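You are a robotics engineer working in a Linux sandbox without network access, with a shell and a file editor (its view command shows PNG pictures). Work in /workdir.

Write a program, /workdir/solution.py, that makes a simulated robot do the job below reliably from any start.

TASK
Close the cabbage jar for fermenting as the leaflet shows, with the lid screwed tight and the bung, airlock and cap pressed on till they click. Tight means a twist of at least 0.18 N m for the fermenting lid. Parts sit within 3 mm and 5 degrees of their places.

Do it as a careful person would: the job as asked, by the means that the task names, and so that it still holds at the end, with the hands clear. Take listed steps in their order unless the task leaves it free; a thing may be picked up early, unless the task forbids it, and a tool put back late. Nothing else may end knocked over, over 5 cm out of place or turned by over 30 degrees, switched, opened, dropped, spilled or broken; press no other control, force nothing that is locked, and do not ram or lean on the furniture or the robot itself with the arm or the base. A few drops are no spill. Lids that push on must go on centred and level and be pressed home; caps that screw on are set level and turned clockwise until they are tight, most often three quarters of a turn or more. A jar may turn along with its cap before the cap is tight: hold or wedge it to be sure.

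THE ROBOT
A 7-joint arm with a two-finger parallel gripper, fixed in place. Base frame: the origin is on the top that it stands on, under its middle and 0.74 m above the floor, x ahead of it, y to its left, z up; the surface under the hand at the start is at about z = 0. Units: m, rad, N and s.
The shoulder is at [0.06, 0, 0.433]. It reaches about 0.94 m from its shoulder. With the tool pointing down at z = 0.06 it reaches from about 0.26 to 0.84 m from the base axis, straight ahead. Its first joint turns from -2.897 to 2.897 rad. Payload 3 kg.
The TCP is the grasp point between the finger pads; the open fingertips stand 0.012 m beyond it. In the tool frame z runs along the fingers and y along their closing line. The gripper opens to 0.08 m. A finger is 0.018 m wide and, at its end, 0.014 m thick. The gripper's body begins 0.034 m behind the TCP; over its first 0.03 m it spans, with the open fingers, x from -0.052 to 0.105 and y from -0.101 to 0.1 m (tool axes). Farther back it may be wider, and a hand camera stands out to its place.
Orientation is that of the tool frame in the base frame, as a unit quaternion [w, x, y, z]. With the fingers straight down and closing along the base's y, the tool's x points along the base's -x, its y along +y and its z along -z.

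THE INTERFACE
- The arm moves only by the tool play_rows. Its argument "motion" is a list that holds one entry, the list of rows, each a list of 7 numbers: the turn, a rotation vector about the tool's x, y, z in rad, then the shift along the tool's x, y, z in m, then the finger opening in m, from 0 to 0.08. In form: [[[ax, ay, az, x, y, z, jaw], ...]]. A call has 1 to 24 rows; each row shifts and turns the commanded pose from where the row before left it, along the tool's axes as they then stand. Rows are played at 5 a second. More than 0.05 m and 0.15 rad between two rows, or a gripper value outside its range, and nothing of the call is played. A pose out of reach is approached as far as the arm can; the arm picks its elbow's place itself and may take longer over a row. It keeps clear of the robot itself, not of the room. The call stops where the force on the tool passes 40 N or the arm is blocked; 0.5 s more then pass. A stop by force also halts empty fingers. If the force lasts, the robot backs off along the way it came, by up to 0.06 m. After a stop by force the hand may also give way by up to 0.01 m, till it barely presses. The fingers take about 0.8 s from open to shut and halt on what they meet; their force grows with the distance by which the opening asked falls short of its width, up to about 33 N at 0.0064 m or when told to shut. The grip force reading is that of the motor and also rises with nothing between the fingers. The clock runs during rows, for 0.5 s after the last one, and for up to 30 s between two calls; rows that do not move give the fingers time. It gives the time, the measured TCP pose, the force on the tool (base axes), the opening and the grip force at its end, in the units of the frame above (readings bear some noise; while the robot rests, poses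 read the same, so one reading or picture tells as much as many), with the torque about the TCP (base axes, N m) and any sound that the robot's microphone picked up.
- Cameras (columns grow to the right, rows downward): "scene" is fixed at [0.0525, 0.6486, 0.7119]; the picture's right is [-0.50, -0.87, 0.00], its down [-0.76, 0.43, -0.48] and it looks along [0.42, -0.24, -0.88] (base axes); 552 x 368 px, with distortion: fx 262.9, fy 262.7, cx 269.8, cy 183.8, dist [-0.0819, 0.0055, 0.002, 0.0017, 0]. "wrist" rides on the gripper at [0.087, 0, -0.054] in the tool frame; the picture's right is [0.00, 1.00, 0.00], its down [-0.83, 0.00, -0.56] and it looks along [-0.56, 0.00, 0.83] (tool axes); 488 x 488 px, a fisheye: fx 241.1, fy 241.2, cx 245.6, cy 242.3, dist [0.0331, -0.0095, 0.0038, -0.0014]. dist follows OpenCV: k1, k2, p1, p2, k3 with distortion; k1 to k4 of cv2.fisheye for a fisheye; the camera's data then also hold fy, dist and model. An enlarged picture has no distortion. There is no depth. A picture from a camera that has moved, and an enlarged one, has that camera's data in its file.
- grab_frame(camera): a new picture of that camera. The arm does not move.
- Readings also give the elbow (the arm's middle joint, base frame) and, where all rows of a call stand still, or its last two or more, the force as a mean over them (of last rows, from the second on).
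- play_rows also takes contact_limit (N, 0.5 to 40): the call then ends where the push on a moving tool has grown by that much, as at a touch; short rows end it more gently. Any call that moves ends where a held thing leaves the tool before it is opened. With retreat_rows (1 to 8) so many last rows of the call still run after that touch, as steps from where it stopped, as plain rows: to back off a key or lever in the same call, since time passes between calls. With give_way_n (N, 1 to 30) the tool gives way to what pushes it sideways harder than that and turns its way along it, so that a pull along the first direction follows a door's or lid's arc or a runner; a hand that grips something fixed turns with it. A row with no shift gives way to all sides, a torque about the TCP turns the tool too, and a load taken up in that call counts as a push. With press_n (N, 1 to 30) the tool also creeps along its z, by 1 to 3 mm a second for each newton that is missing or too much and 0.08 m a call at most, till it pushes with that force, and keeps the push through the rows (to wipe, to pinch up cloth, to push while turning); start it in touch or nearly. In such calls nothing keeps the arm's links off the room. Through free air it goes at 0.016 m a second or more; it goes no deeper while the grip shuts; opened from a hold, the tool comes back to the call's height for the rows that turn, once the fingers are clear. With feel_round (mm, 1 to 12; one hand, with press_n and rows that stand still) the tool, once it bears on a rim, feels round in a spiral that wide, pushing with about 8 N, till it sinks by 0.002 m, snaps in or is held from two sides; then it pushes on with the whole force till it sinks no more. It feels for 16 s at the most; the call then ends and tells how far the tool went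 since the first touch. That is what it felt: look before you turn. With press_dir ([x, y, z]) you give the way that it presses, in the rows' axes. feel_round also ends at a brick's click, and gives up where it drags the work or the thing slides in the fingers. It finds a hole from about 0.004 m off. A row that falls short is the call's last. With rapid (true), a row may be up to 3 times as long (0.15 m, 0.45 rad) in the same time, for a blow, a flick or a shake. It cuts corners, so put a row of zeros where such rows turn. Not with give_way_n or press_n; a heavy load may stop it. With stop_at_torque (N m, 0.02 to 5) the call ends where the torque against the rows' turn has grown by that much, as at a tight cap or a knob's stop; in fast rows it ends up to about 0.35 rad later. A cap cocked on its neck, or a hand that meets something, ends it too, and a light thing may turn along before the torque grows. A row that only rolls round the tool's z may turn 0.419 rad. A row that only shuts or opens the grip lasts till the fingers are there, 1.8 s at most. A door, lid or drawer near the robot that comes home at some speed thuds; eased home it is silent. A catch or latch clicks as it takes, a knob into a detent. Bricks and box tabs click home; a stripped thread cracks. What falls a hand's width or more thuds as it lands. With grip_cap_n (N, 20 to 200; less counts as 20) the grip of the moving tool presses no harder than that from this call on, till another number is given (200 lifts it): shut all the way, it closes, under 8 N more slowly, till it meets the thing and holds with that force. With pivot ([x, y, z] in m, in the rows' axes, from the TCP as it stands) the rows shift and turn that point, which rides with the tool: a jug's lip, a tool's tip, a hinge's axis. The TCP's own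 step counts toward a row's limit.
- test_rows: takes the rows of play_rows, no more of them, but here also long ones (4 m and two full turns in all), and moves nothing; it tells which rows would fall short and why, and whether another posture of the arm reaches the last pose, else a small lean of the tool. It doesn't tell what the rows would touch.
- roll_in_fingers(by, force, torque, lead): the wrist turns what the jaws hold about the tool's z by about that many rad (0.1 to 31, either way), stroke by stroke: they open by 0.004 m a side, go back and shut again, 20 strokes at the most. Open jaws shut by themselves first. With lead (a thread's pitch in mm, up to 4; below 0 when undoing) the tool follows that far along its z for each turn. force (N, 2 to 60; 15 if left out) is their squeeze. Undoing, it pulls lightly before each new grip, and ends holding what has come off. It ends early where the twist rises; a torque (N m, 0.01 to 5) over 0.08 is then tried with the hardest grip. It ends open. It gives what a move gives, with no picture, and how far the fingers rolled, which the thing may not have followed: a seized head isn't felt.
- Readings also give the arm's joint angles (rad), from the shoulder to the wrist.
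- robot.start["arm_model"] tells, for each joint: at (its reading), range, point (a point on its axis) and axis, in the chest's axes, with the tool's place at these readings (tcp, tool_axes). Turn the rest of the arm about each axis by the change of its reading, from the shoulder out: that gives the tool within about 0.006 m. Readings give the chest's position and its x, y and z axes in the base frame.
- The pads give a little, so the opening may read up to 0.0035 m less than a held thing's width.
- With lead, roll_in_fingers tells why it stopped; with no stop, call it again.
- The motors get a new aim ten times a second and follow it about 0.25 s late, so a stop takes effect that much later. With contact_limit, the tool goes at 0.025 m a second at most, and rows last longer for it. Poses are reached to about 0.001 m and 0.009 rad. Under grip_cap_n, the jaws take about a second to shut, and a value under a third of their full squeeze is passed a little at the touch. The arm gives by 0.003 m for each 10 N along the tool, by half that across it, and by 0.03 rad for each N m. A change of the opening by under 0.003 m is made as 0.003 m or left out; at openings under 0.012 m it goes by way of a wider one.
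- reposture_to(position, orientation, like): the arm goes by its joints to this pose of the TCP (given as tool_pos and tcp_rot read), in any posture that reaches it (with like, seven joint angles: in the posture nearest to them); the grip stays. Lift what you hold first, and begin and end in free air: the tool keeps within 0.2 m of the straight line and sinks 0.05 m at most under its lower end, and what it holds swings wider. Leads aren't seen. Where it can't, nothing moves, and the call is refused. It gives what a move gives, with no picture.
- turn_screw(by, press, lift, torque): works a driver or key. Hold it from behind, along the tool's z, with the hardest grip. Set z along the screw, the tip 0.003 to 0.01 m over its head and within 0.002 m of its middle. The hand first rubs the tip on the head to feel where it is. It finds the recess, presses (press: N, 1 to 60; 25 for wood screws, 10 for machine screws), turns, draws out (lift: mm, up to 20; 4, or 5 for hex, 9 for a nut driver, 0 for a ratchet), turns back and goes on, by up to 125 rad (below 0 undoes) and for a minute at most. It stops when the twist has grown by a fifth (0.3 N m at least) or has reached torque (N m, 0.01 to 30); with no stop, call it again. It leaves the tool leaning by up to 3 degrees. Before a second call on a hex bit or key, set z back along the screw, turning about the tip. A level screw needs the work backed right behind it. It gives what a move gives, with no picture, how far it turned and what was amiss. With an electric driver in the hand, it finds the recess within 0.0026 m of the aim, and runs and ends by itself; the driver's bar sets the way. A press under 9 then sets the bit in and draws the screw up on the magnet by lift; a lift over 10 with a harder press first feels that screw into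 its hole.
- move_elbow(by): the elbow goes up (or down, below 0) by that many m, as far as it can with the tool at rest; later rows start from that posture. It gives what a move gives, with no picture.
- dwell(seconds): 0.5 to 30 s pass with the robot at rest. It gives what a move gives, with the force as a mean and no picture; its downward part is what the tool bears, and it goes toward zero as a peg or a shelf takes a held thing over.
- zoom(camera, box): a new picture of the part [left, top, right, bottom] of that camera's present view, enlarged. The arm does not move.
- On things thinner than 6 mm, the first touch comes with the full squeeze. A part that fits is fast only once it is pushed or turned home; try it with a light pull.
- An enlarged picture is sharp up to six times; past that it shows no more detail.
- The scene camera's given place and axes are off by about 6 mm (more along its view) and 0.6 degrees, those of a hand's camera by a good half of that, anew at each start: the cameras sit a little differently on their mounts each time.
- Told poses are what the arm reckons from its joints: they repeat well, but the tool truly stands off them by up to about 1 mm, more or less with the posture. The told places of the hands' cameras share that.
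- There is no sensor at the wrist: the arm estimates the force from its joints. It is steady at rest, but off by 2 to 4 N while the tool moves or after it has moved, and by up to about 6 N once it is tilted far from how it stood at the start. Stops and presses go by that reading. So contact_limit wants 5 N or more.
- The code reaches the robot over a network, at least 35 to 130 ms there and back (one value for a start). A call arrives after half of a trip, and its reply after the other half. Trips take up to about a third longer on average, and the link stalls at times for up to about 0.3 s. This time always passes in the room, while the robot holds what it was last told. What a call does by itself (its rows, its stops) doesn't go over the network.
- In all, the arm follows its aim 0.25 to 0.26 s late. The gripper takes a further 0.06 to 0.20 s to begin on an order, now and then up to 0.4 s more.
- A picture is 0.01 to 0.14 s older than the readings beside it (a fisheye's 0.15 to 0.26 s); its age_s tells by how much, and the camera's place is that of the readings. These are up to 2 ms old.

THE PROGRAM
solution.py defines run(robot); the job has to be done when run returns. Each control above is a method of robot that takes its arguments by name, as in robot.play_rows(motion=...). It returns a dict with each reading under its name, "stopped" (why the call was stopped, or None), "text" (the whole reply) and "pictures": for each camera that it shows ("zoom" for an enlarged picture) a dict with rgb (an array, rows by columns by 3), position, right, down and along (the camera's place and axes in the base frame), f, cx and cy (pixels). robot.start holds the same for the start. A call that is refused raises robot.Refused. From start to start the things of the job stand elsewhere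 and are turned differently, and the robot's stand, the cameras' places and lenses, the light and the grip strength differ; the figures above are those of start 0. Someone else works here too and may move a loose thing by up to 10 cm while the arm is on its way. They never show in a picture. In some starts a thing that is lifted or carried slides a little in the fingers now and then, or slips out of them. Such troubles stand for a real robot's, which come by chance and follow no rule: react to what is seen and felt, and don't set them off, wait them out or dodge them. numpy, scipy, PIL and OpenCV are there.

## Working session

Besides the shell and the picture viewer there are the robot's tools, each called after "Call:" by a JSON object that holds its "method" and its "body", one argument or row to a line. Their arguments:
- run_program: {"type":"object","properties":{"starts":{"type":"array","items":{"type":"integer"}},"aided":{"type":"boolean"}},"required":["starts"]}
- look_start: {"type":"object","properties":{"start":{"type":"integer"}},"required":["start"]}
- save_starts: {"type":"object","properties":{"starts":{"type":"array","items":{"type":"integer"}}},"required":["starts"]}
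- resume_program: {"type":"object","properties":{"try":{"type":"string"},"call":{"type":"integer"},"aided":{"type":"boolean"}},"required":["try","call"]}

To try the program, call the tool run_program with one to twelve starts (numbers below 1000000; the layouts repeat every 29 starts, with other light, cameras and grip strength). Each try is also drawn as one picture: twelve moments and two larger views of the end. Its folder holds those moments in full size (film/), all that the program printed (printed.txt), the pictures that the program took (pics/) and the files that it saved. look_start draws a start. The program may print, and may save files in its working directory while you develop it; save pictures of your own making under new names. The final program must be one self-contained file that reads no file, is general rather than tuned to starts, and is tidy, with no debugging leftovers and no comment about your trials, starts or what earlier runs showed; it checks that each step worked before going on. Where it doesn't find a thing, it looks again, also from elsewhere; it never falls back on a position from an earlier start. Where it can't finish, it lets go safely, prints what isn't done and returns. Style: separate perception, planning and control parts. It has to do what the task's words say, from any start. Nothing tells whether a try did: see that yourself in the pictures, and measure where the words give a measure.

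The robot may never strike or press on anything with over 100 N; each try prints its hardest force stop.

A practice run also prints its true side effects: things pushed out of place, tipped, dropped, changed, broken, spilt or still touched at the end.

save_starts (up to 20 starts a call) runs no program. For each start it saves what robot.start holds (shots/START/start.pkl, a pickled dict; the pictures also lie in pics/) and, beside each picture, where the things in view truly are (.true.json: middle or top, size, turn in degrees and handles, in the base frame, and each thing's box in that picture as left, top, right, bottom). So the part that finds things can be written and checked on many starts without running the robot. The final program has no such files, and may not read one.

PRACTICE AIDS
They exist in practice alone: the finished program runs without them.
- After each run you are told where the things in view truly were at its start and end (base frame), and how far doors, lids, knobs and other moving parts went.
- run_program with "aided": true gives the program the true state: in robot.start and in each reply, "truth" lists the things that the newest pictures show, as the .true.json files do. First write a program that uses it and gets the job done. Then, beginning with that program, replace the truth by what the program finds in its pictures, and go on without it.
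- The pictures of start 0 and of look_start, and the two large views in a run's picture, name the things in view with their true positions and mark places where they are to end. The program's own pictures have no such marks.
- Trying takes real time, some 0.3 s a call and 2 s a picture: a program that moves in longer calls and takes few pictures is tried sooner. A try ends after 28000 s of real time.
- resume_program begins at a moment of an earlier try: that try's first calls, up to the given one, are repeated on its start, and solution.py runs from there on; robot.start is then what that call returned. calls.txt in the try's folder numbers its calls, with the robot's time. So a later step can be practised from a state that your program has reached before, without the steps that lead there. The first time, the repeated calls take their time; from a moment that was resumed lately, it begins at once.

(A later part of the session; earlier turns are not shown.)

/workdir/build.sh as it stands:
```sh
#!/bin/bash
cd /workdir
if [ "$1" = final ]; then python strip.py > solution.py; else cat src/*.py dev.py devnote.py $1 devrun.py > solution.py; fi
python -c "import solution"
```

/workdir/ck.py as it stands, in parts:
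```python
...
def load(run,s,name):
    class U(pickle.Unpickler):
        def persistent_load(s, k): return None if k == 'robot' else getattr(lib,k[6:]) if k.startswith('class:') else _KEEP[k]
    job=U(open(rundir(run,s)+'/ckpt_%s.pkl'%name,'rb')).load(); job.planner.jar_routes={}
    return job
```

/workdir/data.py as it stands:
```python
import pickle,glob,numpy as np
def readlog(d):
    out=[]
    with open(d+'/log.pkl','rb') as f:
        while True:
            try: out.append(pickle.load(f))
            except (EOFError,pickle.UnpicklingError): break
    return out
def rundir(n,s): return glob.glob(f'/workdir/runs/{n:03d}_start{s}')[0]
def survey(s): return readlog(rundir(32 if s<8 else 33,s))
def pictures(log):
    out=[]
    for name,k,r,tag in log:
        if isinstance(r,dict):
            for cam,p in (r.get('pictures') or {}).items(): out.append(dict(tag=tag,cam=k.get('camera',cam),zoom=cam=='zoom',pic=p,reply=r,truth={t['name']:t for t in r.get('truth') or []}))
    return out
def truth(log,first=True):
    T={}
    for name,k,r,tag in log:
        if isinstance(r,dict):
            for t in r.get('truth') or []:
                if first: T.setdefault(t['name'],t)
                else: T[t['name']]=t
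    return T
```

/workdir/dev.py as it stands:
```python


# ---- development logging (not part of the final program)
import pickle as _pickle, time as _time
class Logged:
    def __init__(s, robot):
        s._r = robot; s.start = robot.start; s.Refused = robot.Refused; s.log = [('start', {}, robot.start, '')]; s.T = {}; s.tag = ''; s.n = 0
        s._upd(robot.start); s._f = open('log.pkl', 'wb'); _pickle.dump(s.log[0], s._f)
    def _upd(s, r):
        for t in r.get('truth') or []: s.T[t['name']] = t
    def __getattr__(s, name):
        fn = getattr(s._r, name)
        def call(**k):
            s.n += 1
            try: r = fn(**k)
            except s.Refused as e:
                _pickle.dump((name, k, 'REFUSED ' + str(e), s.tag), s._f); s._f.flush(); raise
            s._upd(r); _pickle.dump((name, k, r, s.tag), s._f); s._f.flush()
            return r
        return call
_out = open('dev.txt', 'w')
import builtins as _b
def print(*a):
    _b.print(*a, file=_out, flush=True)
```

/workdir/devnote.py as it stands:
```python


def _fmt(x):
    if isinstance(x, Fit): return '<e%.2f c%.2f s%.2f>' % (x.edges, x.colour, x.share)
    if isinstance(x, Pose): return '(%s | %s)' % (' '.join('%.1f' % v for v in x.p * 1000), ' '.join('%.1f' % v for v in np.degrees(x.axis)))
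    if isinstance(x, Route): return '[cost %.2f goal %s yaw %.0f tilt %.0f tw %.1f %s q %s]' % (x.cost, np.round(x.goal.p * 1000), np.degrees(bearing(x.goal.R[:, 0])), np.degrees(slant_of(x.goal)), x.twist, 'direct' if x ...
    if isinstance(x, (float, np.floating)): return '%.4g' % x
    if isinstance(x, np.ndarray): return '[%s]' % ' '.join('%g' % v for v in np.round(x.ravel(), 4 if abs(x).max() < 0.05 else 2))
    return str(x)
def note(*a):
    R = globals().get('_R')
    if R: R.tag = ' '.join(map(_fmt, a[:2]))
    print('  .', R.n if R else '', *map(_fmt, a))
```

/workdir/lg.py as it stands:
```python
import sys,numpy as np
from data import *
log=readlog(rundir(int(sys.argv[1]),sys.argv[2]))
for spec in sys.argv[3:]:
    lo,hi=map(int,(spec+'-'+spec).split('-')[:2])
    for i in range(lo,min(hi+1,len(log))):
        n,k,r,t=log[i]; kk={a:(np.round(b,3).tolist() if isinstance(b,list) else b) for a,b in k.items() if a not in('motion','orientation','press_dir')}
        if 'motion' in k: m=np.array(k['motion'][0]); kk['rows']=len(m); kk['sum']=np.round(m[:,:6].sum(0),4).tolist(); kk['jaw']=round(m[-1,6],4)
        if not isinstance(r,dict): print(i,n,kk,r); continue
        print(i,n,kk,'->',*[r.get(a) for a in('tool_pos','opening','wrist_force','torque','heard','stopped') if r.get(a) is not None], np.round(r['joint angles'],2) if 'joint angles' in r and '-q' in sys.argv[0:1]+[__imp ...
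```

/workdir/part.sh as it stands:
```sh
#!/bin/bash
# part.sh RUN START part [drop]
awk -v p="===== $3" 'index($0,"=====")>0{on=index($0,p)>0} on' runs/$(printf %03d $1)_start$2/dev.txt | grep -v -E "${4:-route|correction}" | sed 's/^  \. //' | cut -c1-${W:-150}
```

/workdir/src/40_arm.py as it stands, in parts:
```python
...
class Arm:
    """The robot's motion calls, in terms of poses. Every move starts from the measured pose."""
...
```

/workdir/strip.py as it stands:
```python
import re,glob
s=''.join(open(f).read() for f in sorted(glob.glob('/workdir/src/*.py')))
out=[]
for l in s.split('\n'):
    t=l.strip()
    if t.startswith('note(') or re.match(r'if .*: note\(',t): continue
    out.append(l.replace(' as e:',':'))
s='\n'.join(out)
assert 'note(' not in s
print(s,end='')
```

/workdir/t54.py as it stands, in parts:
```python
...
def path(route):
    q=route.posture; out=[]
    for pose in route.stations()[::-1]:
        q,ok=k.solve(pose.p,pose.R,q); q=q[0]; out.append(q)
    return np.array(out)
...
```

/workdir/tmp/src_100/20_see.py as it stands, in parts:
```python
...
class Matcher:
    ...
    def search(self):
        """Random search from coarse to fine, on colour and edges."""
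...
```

```bash
cd /workdir; W=190 ./part.sh 102 193 bung zzz | head -70
```

```text
226 ===== bung
226 route [cost 4.33 goal [ 201. -117.   28.] yaw 105 tilt 49 tw 0.0 REGRIP q [-0.9 -0.3 -0.1  2.7  0.2  1.6  0.2]] (-1, -1)
235 close look bung <e0.92 c0.98 s1.00> 0.0<e0.92 c0.98 s1.00> 3.1<e0.36 c0.74 s1.00>
235 correction 0.0008385 0 0.01369
239 gripped bung 0.0222 4.2 [0.0007 -0.0005 0.0003]
240 route [cost 0.42 goal [489. 246.  28.] yaw -150 tilt 48 tw 0.0 direct q [ 0.5  0.6 -0.   1.5 -0.   2.  -0. ]] (-2, -3)
251 route [cost 1.91 goal [489. 246.  27.] yaw -150 tilt 11 tw 0.0 direct q [ 0.5  0.1 -0.   2.2 -0.   1.1 -0. ]] (-1, -1)
259 close look bung <e0.95 c0.91 s1.00> 0.0<e0.95 c0.91 s1.00> 1.1<e0.38 c0.78 s1.00> 1.1<e0.38 c0.74 s1.00> 1.6<e0.39 c0.65 s1.00> 1.6<e0.40 c0.66 s1.00>
259 correction 0.001251 0 0.05
263 gripped bung 0.0222 3.6 [-0.0003 0.0003 0.0003]
264 route [cost 1.06 goal [328. -31. 189.] yaw 120 tilt 11 tw -1.8 direct q [ 0.2 -0.6 -0.4  2.8 -0.1  1.   1. ]] (-3, -4)
271 in hand bung <e0.73 c0.68 s0.92> shift [-0.15 0.16 0.23] turn [0.07 -0.21 0.01] 0.73/-0.2 0.73/-0.2 0.39/-0.1 0.36/2.6 0.25/0.1 0.21/6.4
275 at mouth [0.39 0.16 11.88] 0.001911
278 pressed 10 [0.6 -0.5 0.08] [-2.8, 1.5, 11.9] False
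280 eased [0.5 -0.4 0.08] [-1.4, 1.0, 0.2]
280 lowered [0.59 -0.44 0.08] [-1.4, 1.0, 0.2] False
283 in hand bung <e0.67 c0.63 s0.92> shift [0.12 0.1 0.04] turn [-0.04 0.1 -0.01] 0.67/0.1 0.67/0.1 0.37/-0.4 0.34/0.5 0.19/-0.1 0.22/5.3
283 light 0.0248 7.3 [-0.7, -0.1, -0.2] False
284 turned -0.1928 [0.16 0.23 0.61] [-2.2, 0.6, -0.2] 7 False
285 turned -0.3937 [0.07 0.1 0.61] [-1.1, 1.3, -0.1] 7.4 False
286 turned -0.5946 [-0.01 -0.43 0.61] [-0.8, 0.0, -0.7] 6.6 False
bung: the hand touched something as it turned
290 route [cost 0.86 goal [329. -32. 343.] yaw -90 tilt 0 tw 0.0 direct q [ 0.3 -0.9 -0.5  3.  -0.4  1.  -1.4]] (-1, -1)
293 route [cost 0.86 goal [329. -32. 343.] yaw 90 tilt 0 tw 0.0 direct q [ 0.3 -0.9 -0.5  3.  -0.4  1.   1.8]] (-1, -1)
296 on jar bung <e0.85 c0.99 s1.00> (-0.6 -0.4 0.8 | -0.9 -2.2 57.2)
```

```bash
cd /workdir; python - <<'EOF'
from data import *
log=readlog(rundir(102,193))
for n in range(276,291):
    name,k,r,tag=log[n]
    print(n,name,np.round(np.sum(k.get('motion',[[[0]]])[0],0),4),len(k.get('motion',[[]])[0]),{a:b for a,b in k.items() if a!='motion'}, re.sub(r'\| (chest|elbow|tcp_rot|joints allow)[^|]*','',r['text'].replace('\n',' | '))[:620] if isinstance(r,dict) else r) if (re:=__import__('re')) else 0
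EOF
python stops.py 60 | tail -20; cat stops.py
```

```text
276 play_rows [-1.100e-03 -1.500e-03  9.000e-04 -1.100e-03 -2.000e-04  5.400e-03
  2.365e-01] 11 {'contact_limit': 10} time: 485.4 | tool_pos: [0.328, -0.0311, 0.1962] | wrist_force: [-1.5, 2.2, 0.8] | torque: [-0.1, -0.11, 0.11] | opening: 0.0244 | grasp_force: 13.8 | joint angles: [0.761, -0.337, -1.164, 3.03, -0.429, 0.443, 1.103] 
277 play_rows [0. 0. 0. 0. 0. 0. 0.] 1 {} time: 486.4 | tool_pos: [0.328, -0.0311, 0.1961] | wrist_force: [-1.5, 2.1, 0.9] | mean force: [-1.52, 2.15, 0.88] | torque: [-0.1, -0.11, 0.11] | opening: 0.0241 | grasp_force: 37.7 | joint angles: [0.761, -0.337, -1.166, 3.03, -0.429, 0.443, 1.103] 
278 play_rows [0. 0. 0. 0. 0. 0. 0.] 8 {'press_n': 10, 'press_dir': [-0.20072299806600666, -0.0022902920239696424, 0.9796453606330399]} time: 488.6 | tool_pos: [0.329, -0.0316, 0.1898] | wrist_force: [-2.8, 1.5, 11.9] | mean force: [-3.35, 1.78, 8.01] | torque: [-0.1, -0.23, 0.0] | opening: 0.0241 | grasp_force: 37.7 | joint angles: [0.82, -0.298, -1.211, 3.028, -0.387, 0.405, 1.07] 
279 play_rows [0. 0. 0. 0. 0. 0. 0.] 8 {'press_n': 4, 'press_dir': [-0.19903873535554878, -0.0032923627514475384, 0.9799860928480447]} time: 490.8 | tool_pos: [0.3289, -0.0315, 0.1898] | wrist_force: [0.0, -0.3, 4.0] | mean force: [0.13, 0.39, 3.83] | torque: [0.0, -0.27, 0.01] | opening: 0.0241 | grasp_force: 37.3 | joint angles: [0.817, -0.298, -1.21, 3.03, -0.389, 0.403, 1.073] 
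280 play_rows [ 0.      0.      0.      0.0002  0.     -0.0012  0.    ] 1 {} time: 491.7 | tool_pos: [0.3289, -0.0315, 0.1898] | wrist_force: [-1.4, 1.0, 0.2] | torque: [0.01, -0.35, -0.02] | opening: 0.0241 | grasp_force: 37.9 | joint angles: [0.819, -0.298, -1.21, 3.028, -0.387, 0.407, 1.072] 
281 play_rows [0.     0.     0.     0.     0.     0.     0.0232] 1 {} time: 493.0 | tool_pos: [0.328, -0.0311, 0.1901] | wrist_force: [-0.5, 0.1, 0.0] | mean force: [-0.67, 0.13, 0.47] | torque: [0.09, -0.29, -0.03] | opening: 0.0248 | grasp_force: 6.9 | joint angles: [0.812, -0.3, -1.204, 3.03, -0.391, 0.407, 1.073] 
282 dwell [0] 0 {'seconds': 0.5} time: 494.1 | tool_pos: [0.328, -0.0311, 0.1901] | wrist_force: [-0.7, -0.1, -0.2] | mean force: [-0.68, -0.11, 0.28] | torque: [0.11, -0.28, -0.02] | opening: 0.0248 | grasp_force: 7.3 | joint angles: [0.813, -0.3, -1.204, 3.03, -0.391, 0.407, 1.073] 
283 zoom [0] 0 {'camera': 'wrist', 'box': [162, 242, 316, 396]} 2.65 times; it has an f, cx and cy of its own
284 play_rows [ 4.100e-02  3.100e-03 -1.968e-01 -1.000e-04  0.000e+00 -0.000e+00
  4.640e-02] 2 {} time: 495.5 | tool_pos: [0.3282, -0.0309, 0.1901] | wrist_force: [-2.2, 0.6, -0.2] | torque: [0.0, -0.34, -0.07] | opening: 0.0248 | grasp_force: 7.0 | joint angles: [0.848, -0.3, -1.222, 3.011, -0.426, 0.452, 0.925] 
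285 play_rows [ 4.360e-02  3.400e-03 -2.004e-01 -2.000e-04 -2.000e-04 -0.000e+00
  4.640e-02] 2 {} time: 496.6 | tool_pos: [0.3281, -0.031, 0.1901] | wrist_force: [-1.1, 1.3, -0.1] | torque: [0.0, -0.29, 0.04] | opening: 0.0248 | grasp_force: 7.4 | joint angles: [0.89, -0.309, -1.255, 2.991, -0.494, 0.496, 0.792] 
286 play_rows [ 4.360e-02  2.900e-03 -1.956e-01 -2.000e-04 -1.000e-04 -0.000e+00
  4.640e-02] 2 {} time: 497.6 | tool_pos: [0.328, -0.0315, 0.1901] | wrist_force: [-0.8, 0.0, -0.7] | torque: [0.13, -0.13, -0.05] | opening: 0.0248 | grasp_force: 6.6 | joint angles: [0.92, -0.305, -1.262, 2.974, -0.532, 0.536, 0.648] 
287 play_rows [ 3.820e-02 -6.000e-04 -1.945e-01 -1.000e-04  4.000e-04 -0.000e+00
  4.640e-02] 2 {} time: 499.2 | tool_pos: [0.3323, -0.0339, 0.1956] | wrist_force: [2.6, -0.4, 4.0] | torque: [-0.03, -0.27, 0.0] | opening: 0.0233 | grasp_force: 1.6 | joint angles: [0.904, -0.325, -1.237, 2.958, -0.576, 0.578, 0.6] | heard: snap | stops so far: 1, the hardest at 172 N | stopped in row 2: the force on the tool passed its limit at 172 N (the readings are from after the stop); the commanded pose is now the measured one
288 play_rows [0.    0.    0.    0.    0.    0.    0.037] 1 {} time: 500.7 | tool_pos: [0.3323, -0.0339, 0.1954] | wrist_force: [-0.5, 0.2, 0.0] | mean force: [-0.49, 0.38, 0.66] | torque: [0.23, -0.18, -0.01] | opening: 0.037 | grasp_force: 0.1 | joint angles: [0.906, -0.325, -1.241, 2.958, -0.571, 0.578, 0.595] | stops so far: 1, the hardest at 172 N
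289 play_rows [ 0.      0.      0.      0.0039 -0.0001 -0.0191  0.074 ] 2 {} time: 501.7 | tool_pos: [0.3302, -0.033, 0.2146] | wrist_force: [-2.5, 0.8, -0.7] | torque: [0.02, -0.29, -0.09] | opening: 0.037 | grasp_force: 0.0 | joint angles: [0.787, -0.435, -1.134, 2.962, -0.614, 0.688, 0.635] | stops so far: 1, the hardest at 172 N
290 play_rows [ 0.      0.      0.     -0.0152  0.0072 -0.1484  0.185 ] 5 {} time: 503.5 | tool_pos: [0.3747, -0.0419, 0.3574] | wrist_force: [-1.8, 1.0, -2.3] | torque: [0.04, -0.34, 0.03] | opening: 0.037 | grasp_force: 0.0 | joint angles: [0.705, -0.744, -0.85, 2.716, -0.483, 1.223, 0.648] | stops so far: 1, the hardest at 172 N
import sys,glob
from data import *
for run in sys.argv[1:]:
  for d in sorted(glob.glob('runs/%03d_start*'%int(run))):
    for i,(n,k,r,tag) in enumerate(readlog(d)):
        if isinstance(r,dict) and ('passed its limit' in (r.get('stopped') or '') or 'blocked' in (r.get('stopped') or '')): print(d[5:],i,n,{a:b for a,b in k.items() if a in('press_n','stop_at_torque','contact_limit')},r['stopped'][:75],r['tool_pos'],tag[:30])
```

```bash
cd /workdir; python stops.py $(seq 50 102) 2>&1 | cut -c1-200 | tail -40
```

```text
056_start6 238 play_rows {} stopped in row 1: the force on the tool passed its limit at 41 N (the readi [0.4017, 0.0377, 0.1845] lowered [-0.01 1.27 -0.41]
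057_start8 41 play_rows {} stopped in row 9: the arm was blocked (hand on something outside); the comm [0.5352, -0.154, 0.1331] route [cost 3.86 goal [ 512. -
Traceback (most recent call last):
  File "/workdir/stops.py", line 5, in <module>
    for i,(n,k,r,tag) in enumerate(readlog(d)):
                                   ~~~~~~~^^^
  File "/workdir/data.py", line 4, in readlog
    with open(d+'/log.pkl','rb') as f:
         ~~~~^^^^^^^^^^^^^^^^^^^
FileNotFoundError: [Errno 2] No such file or directory: 'runs/062_start2/log.pkl'
```

View /workdir/runs/102_start193/film.png

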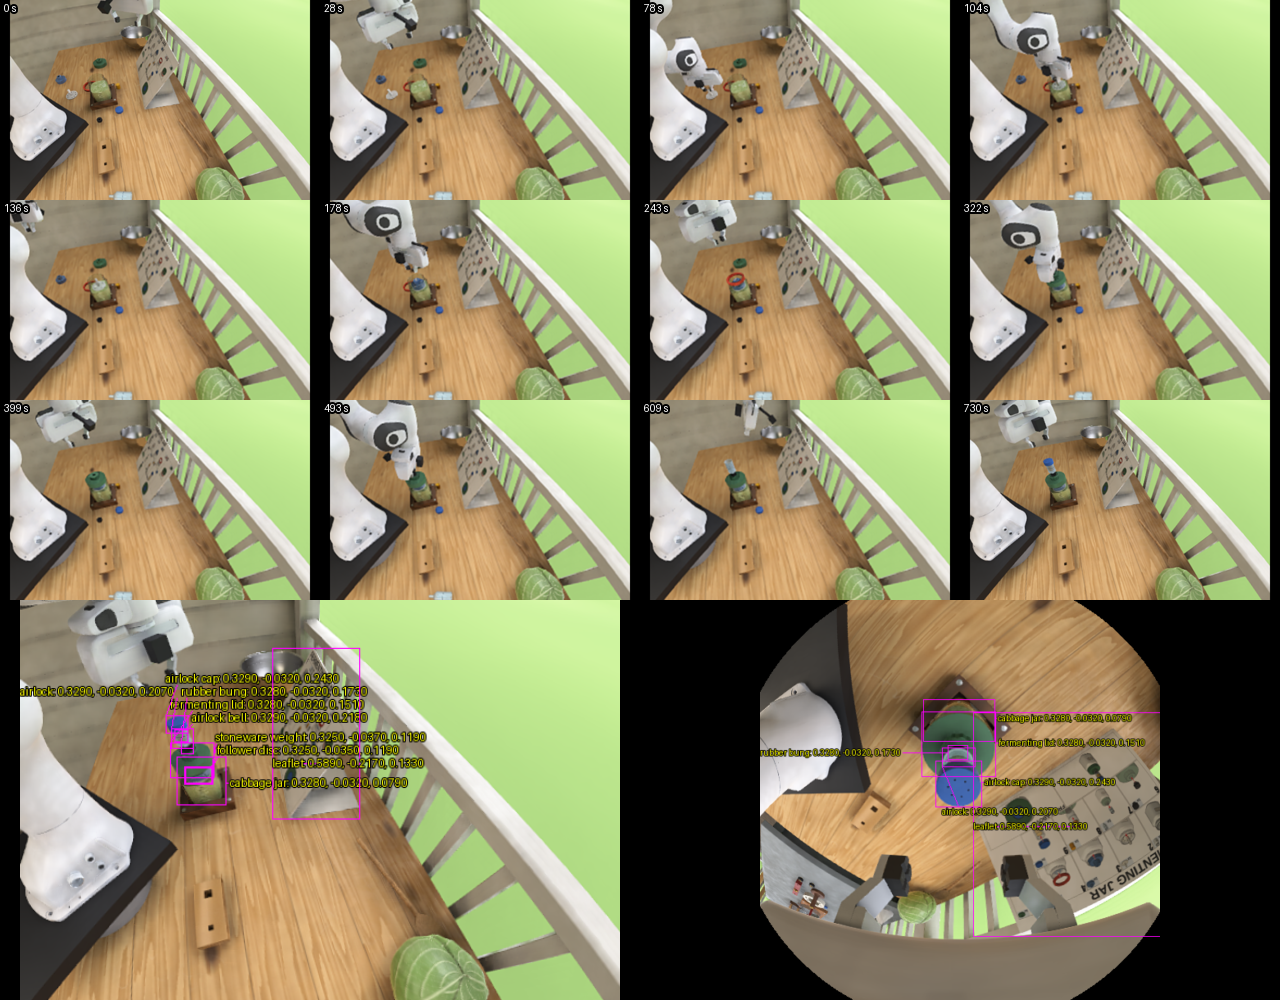

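```bash
cd /workdir; cat > t93.py <<'EOF'
import sys,glob,re,os,numpy as np
from data import *
for d in sorted(glob.glob('runs/*_start*')):
    run=int(d.split('/')[1][:3])
    if run<int(sys.argv[1]) or not os.path.exists(d+'/log.pkl') or not os.path.exists(d+'/dev.txt'): continue
    T=open(d+'/dev.txt').read()
    a=re.search(r'(\d+) ===== bung',T); b=re.search(r'(\d+) ===== airlock',T)
    if not a: continue
    log=readlog(d); a=int(a.group(1)); b=int(b.group(1)) if b else len(log)
    prev=None
    on=re.findall(r'on jar bung <.*?> (\(.*?\))',T)
    for n in range(a,min(b,len(log))):
        name,k,r,tag=log[n]
        if not isinstance(r,dict) or 'tool_pos' not in r: continue
        if 'snap' in str(r.get('heard')) or 'click' in str(r.get('heard')):
            rows=np.array(k['motion'][0]) if 'motion' in k else np.zeros((1,7))
            kind='press%d'%k['press_n'] if 'press_n' in k else 'feel' if 'contact_limit' in k else 'turn' if abs(rows[:,2].sum())>0.03 else 'grip' if len(rows)==1 and not rows[0,:6].any() else 'move'
            print(d[5:].ljust(14),n,kind.ljust(7),'d',np.round((np.array(r['tool_pos'])-prev['tool_pos'])*1000,1),'f',r['wrist_force'],'open %.1f>%.1f g %.0f>%.0f'%(prev['opening']*1000,r['opening']*1000,prev['grasp_force'],r['grasp_force']),'z%.1f'%(prev['tool_pos'][2]*1000),on[-1][:-6] if on else '',(r['stopped'] or '')[50:70])
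        prev=r
EOF
python t93.py 66 | cut -c1-200
```

```text
066_start31    225 press20 d [ 0.   0.1 -2.3] f [-4.1, 2.6, 18.6] open 22.3>22.3 g 27>26 z195.1 (0.2 0.0 1.0 | 1.1 -1.9 
066_start39    269 turn    d [ 0.1 -0.1  0.1] f [-1.0, 2.4, 0.3] open 24.7>24.3 g 7>6 z188.8 (-0.1 -0.1 0.3 | 0.3 -0.2 
066_start42    242 turn    d [-1.   0.6  0.2] f [1.9, -2.4, 1.3] open 24.7>24.0 g 5>3 z187.8 (0.1 0.2 0.2 | 0.0 0.1 
066_start43    251 turn    d [ 0.4 -1.2 -0.2] f [1.1, -0.4, 0.7] open 24.6>24.6 g 6>5 z188.4 (-0.1 0.1 -0.0 | -0.3 -0.2 
066_start58    248 turn    d [ 0.1 -0.3  0.3] f [0.3, -1.4, -1.0] open 24.8>24.1 g 6>4 z188.5 (0.2 0.3 1.1 | 0.0 -0.3 
066_start59    219 press20 d [-0.4  0.4 -4.3] f [-4.3, -1.9, 18.6] open 22.4>22.4 g 34>35 z192.6 (0.0 0.1 -0.2 | 0.8 0.2 
066_start62    317 turn    d [ 0.9  0.6 -0.5] f [1.0, -0.2, 0.1] open 24.4>24.6 g 6>7 z187.8 (0.0 0.2 0.6 | -0.3 -0.0 
072_start61    290 turn    d [-0.3 -0.1  0.1] f [-1.1, 1.0, 0.6] open 22.8>23.0 g 31>31 z189.0 (0.1 0.2 0.7 | 0.0 0.4 
072_start63    364 turn    d [ 0.  -0.2  0. ] f [-0.5, -0.1, 1.0] open 23.5>22.5 g 0>33 z187.5 (0.2 0.1 0.1 | 0.0 -0.7 
072_start64    235 turn    d [-1.1  0.6 -0.1] f [-4.6, -2.4, 0.7] open 23.4>24.0 g 2>4 z188.3 (0.0 -0.1 -0.1 | 0.7 0.7 
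072_start65    244 turn    d [-0.1 -0.2 -0.2] f [-1.1, 0.2, -1.7] open 24.4>24.6 g 5>10 z189.1 (0.2 -0.2 0.4 | 0.5 -0.8 
072_start66    229 turn    d [ 1.2  0.1 -0.2] f [0.4, 1.3, 0.8] open 23.8>23.8 g 0>0 z188.1 (0.2 0.2 1.0 | 0.3 0.8 
072_start67    223 turn    d [0.4 0.2 0.5] f [-0.7, 0.6, 3.9] open 22.4>22.4 g 38>38 z188.2 (-0.0 0.4 0.2 | 0.1 -0.4 
072_start68    367 turn    d [-0.2  0.  -0.1] f [0.0, -0.1, -0.5] open 24.6>24.2 g 8>6 z189.3 (0.2 0.2 -0.2 | 0.9 -0.4 
072_start69    319 turn    d [ 0.1  0.2 -0.3] f [0.8, 1.4, 0.3] open 24.7>24.7 g 6>6 z188.8 (0.3 -0.0 0.3 | -0.0 0.5 
074_start70    253 turn    d [ 0.1 -0.4  0. ] f [-3.8, -0.8, 0.7] open 24.2>24.6 g 6>7 z188.5 (0.3 -0.0 0.4 | 0.8 -0.1 
074_start71    231 turn    d [-0.7  0.1  0.1] f [0.9, -1.5, 0.2] open 24.4>22.9 g 5>39 z188.1 (-0.2 0.2 0.6 | 0.0 -0.0 e commanded pose is 
074_start72    226 press20 d [ 0.1 -0.2 -4.2] f [-6.5, -2.6, 19.4] open 22.6>22.6 g 33>34 z189.3 (0.2 -0.0 -0.3 | 0.3 0.7 
074_start87    272 turn    d [ 0.4  0.1 -0.1] f [4.1, -0.9, -0.6] open 24.4>23.8 g 7>4 z187.9 (0.1 -0.1 0.3 | -0.3 0.4 
074_start88    239 turn    d [0.  0.3 0. ] f [-0.3, 1.4, 0.9] open 23.3>24.2 g 0>3 z188.2 (0.5 -0.2 0.9 | 0.3 0.2 
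074_start89    242 turn    d [0.2 0.3 0.1] f [0.2, -3.8, 0.1] open 22.7>23.1 g 25>26 z190.0 (-0.2 0.0 -0.1 | 0.0 -0.3 
076_start19    352 grip    d [0.3 0.6 1.8] f [-2.4, -3.7, -0.6] open 41.3>24.5 g 0>5 z190.3 (-0.2 -0.1 0.8 | 0.3 0.4  limit at 387 N (the
077_start16    64 turn    d [ 0.1 -0.3  0.1] f [-0.6, -3.8, -0.2] open 23.5>24.0 g 0>4 z188.2 (0.0 0.2 0.8 | -0.5 1.2 
078_start19    34 turn    d [ 0.1 -0.8  0.4] f [-3.5, -3.4, -0.1] open 23.8>23.4 g 4>3 z190.1 (-0.2 0.0 0.5 | 0.5 0.7 
079_start45    244 press20 d [ 0.  -0.2 -4.3] f [-6.7, -0.3, 19.5] open 22.5>22.5 g 29>29 z191.6 (0.2 -0.0 0.5 | 0.3 0.3 
079_start48    289 turn    d [-0.1 -0.2 -0.1] f [0.0, 4.9, -1.6] open 24.6>24.3 g 6>5 z191.3 (0.1 -0.1 -0.2 | 0.2 -0.8 
081_start20    180 turn    d [-0.2  0.   0.1] f [1.6, 2.1, -1.8] open 24.3>24.7 g 6>7 z190.0 (0.0 -0.2 0.2 | -0.3 0.0 
085_start22    380 turn    d [ 0.8 -0.5 -0.1] f [-1.5, 1.6, 2.8] open 24.5>24.5 g 10>9 z190.6 (-0.2 0.1 0.1 | 0.8 -0.1 
085_start23    326 turn    d [-0.7 -0.9  0.4] f [1.3, 0.5, -0.2] open 23.6>23.6 g 0>0 z187.3 (0.3 0.0 0.5 | 0.3 -0.4 
087_start57    222 turn    d [ 0.  -0.2  0.2] f [0.2, 0.8, 0.1] open 23.5>22.6 g 0>41 z188.9 (-0.4 -0.1 0.1 | -0.2 0.3 
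087_start74    283 turn    d [-0.3  0.  -0.5] f [0.4, 1.4, 1.8] open 23.7>23.5 g 0>0 z187.5 (0.5 0.0 -0.0 | 0.3 -0.2 
087_start78    336 turn    d [-0.7 -0.5  0.1] f [-0.6, -1.1, 1.3] open 24.3>23.6 g 5>2 z190.3 (-0.4 -0.2 -0.1 | 0.5 0.4 
088_start116   261 turn    d [-0.6 -0.1 -0.2] f [2.2, -0.8, -2.3] open 24.9>24.2 g 5>3 z188.6 (-0.1 0.2 0.5 | -0.3 -0.0 
088_start117   262 turn    d [-1.2  0.  -0.2] f [2.7, -3.4, 1.3] open 23.5>23.0 g 0>8 z188.1 (-0.4 0.0 0.4 | -0.3 0.3 
088_start118   261 turn    d [ 0.4 -0.1  0.8] f [-0.8, -3.5, 2.7] open 22.6>22.9 g 32>32 z186.5 (0.2 0.1 0.5 | 0.5 -1.1 
088_start120   245 press20 d [ 0.1 -0.2 -4.1] f [0.2, -0.8, 19.5] open 22.5>22.5 g 36>36 z191.4 (-0.1 -0.1 0.2 | 0.4 0.2 
095_start121   250 turn    d [ 0.1  0.1 -0.2] f [-0.2, -1.5, -1.4] open 23.5>23.0 g 0>7 z187.4 (-0.1 0.1 1.0 | 0.1 0.4 
095_start122   255 turn    d [-0.4 -0.4  0.1] f [-1.0, -3.5, 1.0] open 23.8>24.2 g 0>2 z187.8 (0.0 0.1 0.1 | 0.3 0.8 
095_start123   254 move    d [-0.3 -0.1  0.1] f [4.8, -0.3, 1.6] open 23.6>23.6 g 38>38 z187.9 (-0.0 -0.2 -0.7 | -0.3 0.2 
095_start123   278 grip    d [ 1.  -0.3  0.1] f [3.3, -0.6, 1.2] open 36.9>22.9 g 0>15 z187.7 (-0.0 -0.2 -0.7 | -0.3 0.2 
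095_start124   211 press20 d [-0.1  0.6 -7.1] f [-2.6, -2.7, 13.6] open 23.8>23.4 g 26>26 z194.4 (-0.2 -0.0 0.5 | 0.9 -0.4 
095_start125   212 press20 d [ 0.2 -0.1 -1.8] f [-5.2, -0.8, 20.0] open 22.5>22.5 g 38>38 z189.5 (-0.0 0.2 0.1 | 0.3 0.8 
096_start126   261 turn    d [0.3 0.  0.1] f [-2.6, 1.5, -1.7] open 24.8>24.5 g 6>6 z188.5 (-0.1 -0.1 0.4 | 0.2 -0.7 
096_start127   245 turn    d [ 1.  -0.6 -0.5] f [-0.9, -1.4, 2.0] open 24.7>24.7 g 6>7 z187.5 (0.1 -0.0 0.6 | -0.5 0.6 
096_start128   256 grip    d [0.  0.6 0. ] f [1.5, 1.0, 1.6] open 36.9>23.4 g 0>11 z187.8 (-0.1 -0.1 0.3 | -0.6 -0.7 
096_start129   238 turn    d [-0.3  0.3  0.2] f [-0.1, -1.7, -0.5] open 23.4>22.9 g 0>40 z187.0 (0.0 0.0 0.1 | 0.5 0.3 
096_start130   267 turn    d [-0.1  0.2  0.1] f [-0.4, 1.5, -0.5] open 24.8>24.4 g 7>6 z187.8 (0.1 -0.1 -0.9 | -0.0 0.3 
097_start131   231 turn    d [ 1.5 -0.2  0.5] f [2.4, 0.5, 4.6] open 22.8>23.0 g 30>31 z188.6 (-0.0 0.2 0.1 | -0.2 -1.0 
097_start132   253 turn    d [0.  0.1 0.1] f [0.4, -1.3, -0.1] open 24.6>23.8 g 6>3 z187.9 (-0.1 -0.1 0.2 | 0.0 0.2 
097_start133   235 turn    d [ 0.5 -0.1  0. ] f [0.0, 0.8, -1.3] open 24.6>23.8 g 7>7 z187.7 (-0.2 -0.0 0.5 | 0.3 0.6 
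097_start134   233 turn    d [ 0.  -0.1  0. ] f [-0.1, -3.1, 0.3] open 23.5>23.5 g 0>2 z191.0 (0.2 0.2 0.5 | -0.3 0.8 
097_start135   333 turn    d [-0.2  0.1  0.1] f [1.2, -0.1, -4.1] open 24.7>24.5 g 6>6 z190.9 (-0.4 0.1 0.1 | -0.0 0.2 
098_start136   495 press20 d [ 0.1  0.4 -3.6] f [-7.0, 2.8, 22.8] open 22.3>22.3 g 28>28 z195.2 (0.1 0.1 -0.0 | 0.2 -1.1 
098_start137   290 turn    d [-0.3 -0.6  0. ] f [2.7, 1.0, 0.6] open 23.9>23.7 g 2>1 z188.4 (-0.3 -0.1 0.9 | 0.4 -0.6 e commanded pose is 
098_start138   411 turn    d [ 1.3 -0.9  0.3] f [0.0, -0.3, 2.7] open 23.4>24.1 g 0>2 z189.6 (0.0 -0.1 0.4 | -0.7 -1.1 
098_start139   315 turn    d [ 0.2 -0.5  0. ] f [3.0, -1.4, 0.5] open 23.5>24.0 g 0>2 z188.6 (0.1 -0.3 0.2 | 0.3 -0.7 
098_start140   215 press20 d [-0.4  0.3 -1.7] f [-4.7, 0.9, 19.8] open 22.4>22.4 g 35>34 z191.4 (0.3 -0.1 0.6 | 0.4 -1.5 
099_start141   241 turn    d [-0.1  0.4  0. ] f [-2.1, 0.2, -0.2] open 23.6>23.6 g 0>3 z187.5 (-0.0 0.1 0.2 | -0.2 -0.2 
099_start142   260 press20 d [ 0.4  0.  -0.2] f [-4.6, 1.1, 21.6] open 24.1>23.8 g 42>43 z189.0 (-0.3 -0.0 1.6 | 0.9 -1.0 
099_start143   245 turn    d [ 0.2 -0.1  0.4] f [1.5, -0.6, -1.4] open 22.6>23.4 g 30>33 z187.7 (-0.0 -0.1 -1.2 | 0.5 -0.6 
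099_start144   256 turn    d [-0.2 -0.1 -0.1] f [-1.8, -0.1, 0.4] open 23.8>23.5 g 3>2 z188.6 (0.4 0.0 -0.5 | -0.4 0.3 
099_start165   314 turn    d [-1.   0.3  0.1] f [-1.5, -1.8, 0.9] open 23.7>24.7 g 26>5 z191.6 (-0.1 -0.0 -0.4 | 0.1 0.2 
100_start1003  231 press20 d [ 0.1 -0.1 -4.1] f [-5.5, -3.0, 16.4] open 24.1>24.1 g 33>32 z191.6 (0.1 0.1 -0.1 | 0.6 0.4 
100_start1016  256 press20 d [-0.1  0.  -3.8] f [-6.1, -4.1, 19.1] open 22.6>22.6 g 28>28 z191.5 (0.2 0.0 0.1 | -0.0 -0.1 
100_start1021  244 turn    d [-0.4 -0.2 -0.3] f [-0.3, -0.8, -0.2] open 23.3>24.2 g 0>9 z186.6 (-0.2 0.1 0.2 | -0.1 -0.0 
100_start1034  293 turn    d [ 0.2 -0.2 -0.1] f [-1.0, -0.4, 0.1] open 24.6>24.3 g 6>5 z191.3 (-0.1 -0.1 0.3 | 0.8 -0.9 
100_start1047  239 press20 d [-0.5 -0.6 -8.3] f [-2.3, -0.9, 6.5] open 22.5>22.5 g 31>31 z193.7 (-0.2 -0.1 0.1 | 0.1 0.3 
102_start193   287 turn    d [ 4.3 -2.4  5.5] f [2.6, -0.4, 4.0] open 24.8>23.3 g 7>2 z190.1 (-0.6 -0.4 0.8 | -0.9 -2.2  limit at 172 N (the
102_start193193 216 press20 d [-0.1 -0.2 -4.3] f [-7.4, 1.5, 16.4] open 23.7>23.7 g 36>36 z194.7 (0.2 0.2 0.3 | 0.6 -0.1 
102_start194   344 turn    d [-0.4 -0.5 -0.1] f [-2.8, -1.2, -0.5] open 23.7>24.6 g 26>7 z190.9 (0.1 -0.1 0.4 | 0.8 0.1 
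102_start196   436 press20 d [ 0.3 -0.1 -4.3] f [-2.5, 3.6, 20.1] open 22.3>22.3 g 38>38 z195.3 (-0.3 0.1 0.4 | -0.2 -0.4 
102_start200   222 turn    d [-0.4 -0.2  0.8] f [-0.5, 0.3, 3.2] open 23.8>24.7 g 34>6 z190.2 (-0.2 -0.5 0.1 | -0.4 0.5 
```

```bash
cd /workdir; W=150 ./part.sh 76 19 bung zzz | tail -40; python lg.py 76 19 340-356 | cut -c1-230
```

```text
312 ===== bung
312 route [cost 4.71 goal [ 202. -118.   27.] yaw -45 tilt -17 tw 0.0 direct q [-0.7 -0.3  0.   2.6  0.   1.2 -3.1]] (-1, -1)
321 close look bung <e0.94 c0.98 s1.00> 0.0<e0.94 c0.98 s1.00> 1.1<e0.41 c0.70 s1.00> 1.1<e0.37 c0.76 s1.00> 1.1<e0.36 c0.73 s1.00> 1.6<e0.43 c0.79 s1
321 correction 8.61e-05 0 0.004205
325 gripped bung 0.0217 3.1 [0.0005 -0.0001 0.0005]
326 route [cost 0.93 goal [330. -31. 190.] yaw -60 tilt -17 tw -1.8 direct q [-0.1 -0.6 -0.2  2.8  0.2  1.1 -2.4]] (-2, -4)
333 in hand bung <e0.78 c0.79 s0.83> shift [0.19 0.23 -0.03] turn [-0.17 0.19 0.05]
337 at mouth [0.76 0.11 12.03] 0.003437
340 pressed 10 [-0.87 0.06 7.03] [-4.5, 0.1, 6.3] False
341 pressed 15 [-1.07 0.16 2.53] [-5.8, -0.3, 2.3] False
342 pressed 20 [0.03 -0.94 0.63] [-7.4, 1.5, 21.7] False
344 eased [0.03 -0.94 0.63] [-2.1, -2.5, 2.6]
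344 lowered [-0.04 -0.99 0.63] [-2.1, -2.5, 2.6] False
348 in hand bung <e0.71 c0.52 s1.00> shift [1.87 1.71 1.15] turn [-0.06 -0.25 0.02]
351 settled [0.1 -0.05 0.1]
353 gripped again [-1.42 -1.19 -1.52] 0.0245 5.2 [-1.4, -3.5, -1.0]
354 turned -0.2 [0.23 -0.19 1.79] [-0.7, -1.4, -2.0] 3.5 True
355 route [cost 0.86 goal [330. -30. 343.] yaw -90 tilt 0 tw 0.0 direct q [ 0.3 -0.9 -0.5  3.  -0.4  1.  -1.4]] (-1, -1)
360 route [cost 0.86 goal [330. -30. 343.] yaw 90 tilt 0 tw 0.0 direct q [ 0.3 -0.9 -0.5  3.  -0.4  1.   1.8]] (-1, -1)
363 on jar bung <e0.61 c0.96 s1.00> (-0.2 -0.1 0.8 | 0.3 0.4 57.3)
340 play_rows {'press_n': 10, 'rows': 8, 'sum': [0.0, 0.0, 0.0, 0.0, 0.0, 0.0], 'jaw': np.float64(0.0)} -> [0.3293, -0.0308, 0.1967] 0.0224 [-4.5, 0.1, 6.3] [0.19, 0.08, -0.06]  
341 play_rows {'press_n': 15, 'rows': 8, 'sum': [0.0, 0.0, 0.0, 0.0, 0.0, 0.0], 'jaw': np.float64(0.0)} -> [0.3291, -0.0307, 0.1922] 0.0224 [-5.8, -0.3, 2.3] [0.43, 0.03, 0.11]  
342 play_rows {'press_n': 20, 'rows': 8, 'sum': [0.0, 0.0, 0.0, 0.0, 0.0, 0.0], 'jaw': np.float64(0.0)} -> [0.3302, -0.0318, 0.1903] 0.0224 [-7.4, 1.5, 21.7] [0.18, 0.04, 0.15]  
343 play_rows {'press_n': 4, 'rows': 8, 'sum': [0.0, 0.0, 0.0, 0.0, 0.0, 0.0], 'jaw': np.float64(0.0)} -> [0.3302, -0.0317, 0.1903] 0.0224 [-2.7, -2.3, 1.9] [0.01, 0.05, 0.15]  
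344 play_rows {'rows': 1, 'sum': [0.0, 0.0, 0.0, -0.0002, -0.0, -0.0005], 'jaw': np.float64(0.0)} -> [0.3302, -0.0318, 0.1903] 0.0224 [-2.1, -2.5, 2.6] [0.05, -0.06, 0.09]  
345 play_rows {'rows': 1, 'sum': [0.0, 0.0, 0.0, 0.0, 0.0, 0.0], 'jaw': np.float64(0.041)} -> [0.3301, -0.0319, 0.1903] 0.0413 [-1.3, 0.7, -1.2] [0.01, -0.09, 0.06]  
346 play_rows {'rows': 1, 'sum': [-0.0029, -0.0019, -0.0025, -0.0017, -0.0006, -0.0026], 'jaw': np.float64(0.041)} -> [0.3309, -0.0299, 0.1922] 0.0413 [-1.6, -0.4, -2.4] [0.13, -0.35, -0.04]  
347 dwell {'seconds': 0.5} -> [0.3308, -0.03, 0.1921] 0.0413 [-1.6, -0.4, -2.3] [0.14, -0.35, -0.04]  
348 zoom {'camera': 'wrist', 'box': [160, 221, 328, 389]} ->  
349 play_rows {'rows': 1, 'sum': [-0.0021, -0.0013, -0.0019, 0.002, 0.0018, 0.0011], 'jaw': np.float64(0.041)} -> [0.3296, -0.0319, 0.1905] 0.0413 [-1.3, -0.5, -1.8] [0.14, -0.14, -0.01]  
350 play_rows {'rows': 1, 'sum': [0.01, 0.0017, 0.0053, 0.0003, -0.0001, -0.0], 'jaw': np.float64(0.041)} -> [0.3294, -0.0317, 0.1905] 0.0413 [-1.3, -0.4, -1.3] [0.16, -0.2, -0.02]  
351 play_rows {'rows': 1, 'sum': [-0.0021, -0.0013, -0.0019, 0.0004, -0.0001, -0.0001], 'jaw': np.float64(0.041)} -> [0.3301, -0.0323, 0.1903] 0.0413 [-1.0, -0.7, -2.2] [0.15, -0.1, -0.17]  
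352 play_rows {'rows': 1, 'sum': [0.0, 0.0, 0.0, 0.0, 0.0, 0.0], 'jaw': np.float64(0.0232)} -> [0.3304, -0.0317, 0.1921] 0.0245 [-2.4, -3.7, -0.6] [0.21, 0.06, -0.01] snap stopped in row 1: the force on the tool passed its limit a
353 play_rows {'rows': 1, 'sum': [0.0, 0.0, 0.0, 0.0, 0.0, 0.0], 'jaw': np.float64(0.0232)} -> [0.3306, -0.0309, 0.1923] 0.0245 [-1.4, -3.5, -1.0] [0.15, 0.01, -0.01]  
354 play_rows {'rows': 2, 'sum': [-0.0558, -0.0003, -0.1892, 0.0009, 0.0012, -0.0003], 'jaw': np.float64(0.0232)} -> [0.3304, -0.0324, 0.1922] 0.0241 [-0.7, -1.4, -2.0] [0.24, 0.03, 0.01]  
355 play_rows {'rows': 1, 'sum': [0.0, 0.0, 0.0, 0.0, 0.0, 0.0], 'jaw': np.float64(0.037)} -> [0.3304, -0.0324, 0.1922] 0.0371 [-0.2, 0.3, -2.0] [0.24, 0.03, 0.01]  
356 play_rows {'rows': 2, 'sum': [0.0, 0.0, 0.0, -0.0071, -0.0001, -0.0225], 'jaw': np.float64(0.037)} -> [0.3303, -0.0321, 0.2156] 0.0371 [-0.8, -0.1, -1.4] [0.31, -0.23, -0.36]  
```

```bash
cd /workdir; python - <<'EOF'
from data import *
import pickle
log=readlog(rundir(102,193))
print(log[287][1]); print(log[287][2]['text'])
pickle.dump([(n,k) for n,k,r,t in log[280:300]],open('tmp/calls193.pkl','wb'))
EOF
cat > x30.py <<'EOF'

def run(robot):
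    arm = Arm(robot); arm.jaw = 0.0232
    calls = _pickle.load(open('/workdir/tmp/calls193.pkl', 'rb'))
    rows = np.array(calls[7][1]['motion'][0]); total = rows.sum(0)
    for i in range(10):
        row = [*(total[:6] / 8).tolist(), 0.0232]
        r = robot.play_rows(motion=[[row]])
        print(i, r['tool_pos'], r['opening'], r['grasp_force'], r['wrist_force'], r.get('heard'), r['stopped'])
        if r.get('heard'): break
EOF
./build.sh x30.py
```

```text
{'motion': [[[0.01812082977034648, -0.000735841451677041, -0.0972662299790916, -3.329550756708102e-05, 0.00042631218791022805, -7.246050788222991e-06, 0.023200000000000002], [0.020088090755597122, 0.00011661125429313531, -0.09727391810639349, -2.8149177183460626e-05, 1.4043312517691177e-05, -5.796267166425201e-06, 0.023200000000000002]]]}
time: 499.2
tool_pos: [0.3323, -0.0339, 0.1956]
tcp_rot: [-0.099, 0.177, 0.979, 0.013]
wrist_force: [2.6, -0.4, 4.0]
torque: [-0.03, -0.27, 0.0]
opening: 0.0233
grasp_force: 1.6
joint angles: [0.904, -0.325, -1.237, 2.958, -0.576, 0.578, 0.6]
elbow: [0.075, -0.1069, 0.7409]
joints allow a turn about the tool's z of: [1.745, -1.396]
chest position: [-0.0001, -0.0, 0.4329]
chest axes: [[1.0, 0.0, 0.0], [0.0, 1.0, 0.0], [0.0, 0.0, 1.0]]
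heard: snap
stops so far: 1, the hardest at 172 N
stopped in row 2: the force on the tool passed its limit at 172 N (the readings are from after the stop); the commanded pose is now the measured one
```

Call:
{"method": "resume_program", "body": {
  "try": "102_start193",
  "call": 286
}}

```text
start 193: the program ran to its end; ended at 501 s after 4 calls; force stops 1, the hardest at 61 N; side effects: kr bung is still touched; picture: runs/103_start193/film.png
truly, at the start (base frame, m): follower disc middle [0.252, 0.162, 0.025], turned -16.0 degrees; stoneware weight middle [0.306, 0.336, 0.02], turned 130.0 degrees; rim seal middle [0.358, 0.111, 0.006], turned -36.0 degrees; airlock bell middle [0.43, -0.055, 0.016], turned -44.0 degrees; fermenting lid middle [0.56, 0.218, 0.021], turned -171.0 degrees; rubber bung middle [0.202, -0.117, 0.011], turned 105.0 degrees; airlock middle [-0.001, -0.393, 0.017], turned 117.0 degrees; airlock cap middle [0.298, -0.163, 0.008], turned -101.0 degrees; leaflet middle [0.589, -0.217, 0.133], turned -141.0 degrees; cabbage jar middle [0.329, -0.032, 0.079], turned -135.0 degrees
truly, at the end (base frame, m): follower disc middle [0.329, -0.032, 0.119], turned -49.0 degrees; stoneware weight middle [0.33, -0.032, 0.119], turned 110.0 degrees; airlock bell middle [0.43, -0.055, 0.016], turned -44.0 degrees; fermenting lid middle [0.329, -0.032, 0.151], turned -2.0 degrees; rubber bung middle [0.329, -0.032, 0.174], turned 174.0 degrees; airlock middle [-0.001, -0.393, 0.017], turned 117.0 degrees; airlock cap middle [0.298, -0.163, 0.008], turned -101.0 degrees; cabbage jar middle [0.329, -0.032, 0.079], turned -138.0 degrees; leaflet middle [0.589, -0.217, 0.133], turned -141.0 degrees; drying block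 middle [0.085, -0.255, 0.011], turned -135.0 degrees
0 [0.3283, -0.0315, 0.1899] 0.0248 7.1 [-1.1, -0.1, -1.1] None None
1 [0.3283, -0.0315, 0.1899] 0.0248 6.9 [-0.2, -0.6, -0.5] None None
2 [0.3283, -0.0315, 0.1899] 0.0248 6.9 [0.2, -1.0, 0.2] None None
3 [0.3293, -0.0318, 0.1913] 0.0241 4.3 [-1.0, -1.0, 3.7] snap stopped in row 1: the force on the tool passed i
```

```bash
cd /workdir; cat > x30.py <<'EOF'

def tell(robot, tag):
    r = robot.grab_frame(camera="wrist"); r2 = robot.grab_frame(camera="scene")
    T = {t['name']: t for t in (r.get('truth') or []) + (r2.get('truth') or [])}
    for n in ('rubber bung', 'fermenting lid', 'cabbage jar'):
        if n in T: print(tag, {k: v for k, v in T[n].items() if k not in ('box', 'size')})

def run(robot):
    arm = Arm(robot); arm.jaw = 0.0232
    calls = _pickle.load(open('/workdir/tmp/calls193.pkl', 'rb'))
    rows = np.array(calls[7][1]['motion'][0]); total = rows.sum(0)
    tell(robot, 'before')
    for i in range(10):
        row = [*(total[:6] / 8).tolist(), 0.0232]
        r = robot.play_rows(motion=[[row]])
        if r.get('heard'): break
    print(i, r['tool_pos'], r['opening'], r['grasp_force'], r['wrist_force'], r.get('heard'), (r['stopped'] or '')[50:70])
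    tell(robot, 'after')
EOF
./build.sh x30.py
```

```text
(no output)
```

Call:
{"method": "resume_program", "body": {
  "try": "102_start193",
  "call": 286,
  "aided": true
}}

```text
start 193: the program ran to its end; ended at 502 s after 8 calls; force stops 0; side effects: kr bung is still touched; picture: runs/104_start193/film.png
truly, at the start (base frame, m): follower disc middle [0.252, 0.162, 0.025], turned -16.0 degrees; stoneware weight middle [0.306, 0.336, 0.02], turned 130.0 degrees; rim seal middle [0.358, 0.111, 0.006], turned -36.0 degrees; airlock bell middle [0.43, -0.055, 0.016], turned -44.0 degrees; fermenting lid middle [0.56, 0.218, 0.021], turned -171.0 degrees; rubber bung middle [0.202, -0.117, 0.011], turned 105.0 degrees; airlock middle [-0.001, -0.393, 0.017], turned 117.0 degrees; airlock cap middle [0.298, -0.163, 0.008], turned -101.0 degrees; leaflet middle [0.589, -0.217, 0.133], turned -141.0 degrees; cabbage jar middle [0.329, -0.032, 0.079], turned -135.0 degrees
truly, at the end (base frame, m): follower disc middle [0.329, -0.032, 0.119], turned -49.0 degrees; stoneware weight middle [0.33, -0.032, 0.119], turned 110.0 degrees; airlock bell middle [0.43, -0.055, 0.016], turned -44.0 degrees; fermenting lid middle [0.329, -0.031, 0.151], turned -1.0 degrees; rubber bung middle [0.329, -0.032, 0.174], turned 171.0 degrees; airlock middle [-0.001, -0.393, 0.017], turned 117.0 degrees; airlock cap middle [0.298, -0.163, 0.008], turned -101.0 degrees; cabbage jar middle [0.329, -0.031, 0.079], turned -138.0 degrees; leaflet middle [0.589, -0.217, 0.133], turned -141.0 degrees; drying block middle [0.085, -0.255, 0.011], turned -135.0 degrees
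before {'name': 'fermenting lid', 'centre': [0.329, -0.031, 0.151], 'yaw': -1.0, 'tilt': 0, 'foot_top_z': [0.1
before {'name': 'cabbage jar', 'centre': [0.329, -0.031, 0.079], 'yaw': -138.0, 'tilt': 0, 'foot_top_z': [0.01
3 [0.3293, -0.0318, 0.1903] 0.0241 5.3 [1.4, -2.0, 0.2] snap
after {'name': 'rubber bung', 'centre': [0.329, -0.032, 0.174], 'yaw': 171.0, 'tilt': 1, 'foot_top_z': [0.163,
after {'name': 'fermenting lid', 'centre': [0.329, -0.031, 0.151], 'yaw': -1.0, 'tilt': 0, 'foot_top_z': [0.13
after {'name': 'cabbage jar', 'centre': [0.329, -0.031, 0.079], 'yaw': -138.0, 'tilt': 0, 'foot_top_z': [0.01,
```

```bash
cd /workdir; cat runs/104_start193/dev.txt | cut -c1-300
```

```text
before {'name': 'rubber bung', 'centre': [0.328, -0.032, 0.173], 'yaw': 154.0, 'tilt': 0, 'foot_top_z': [0.163, 0.184]}
before {'name': 'fermenting lid', 'centre': [0.329, -0.031, 0.151], 'yaw': -1.0, 'tilt': 0, 'foot_top_z': [0.13, 0.172]}
before {'name': 'cabbage jar', 'centre': [0.329, -0.031, 0.079], 'yaw': -138.0, 'tilt': 0, 'foot_top_z': [0.01, 0.148]}
3 [0.3293, -0.0318, 0.1903] 0.0241 5.3 [1.4, -2.0, 0.2] snap 
after {'name': 'rubber bung', 'centre': [0.329, -0.032, 0.174], 'yaw': 171.0, 'tilt': 1, 'foot_top_z': [0.163, 0.185]}
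after {'name': 'fermenting lid', 'centre': [0.329, -0.031, 0.151], 'yaw': -1.0, 'tilt': 0, 'foot_top_z': [0.13, 0.172]}
after {'name': 'cabbage jar', 'centre': [0.329, -0.031, 0.079], 'yaw': -138.0, 'tilt': 0, 'foot_top_z': [0.01, 0.148]}
  . 8 cpu 0.05517 MB 99
```

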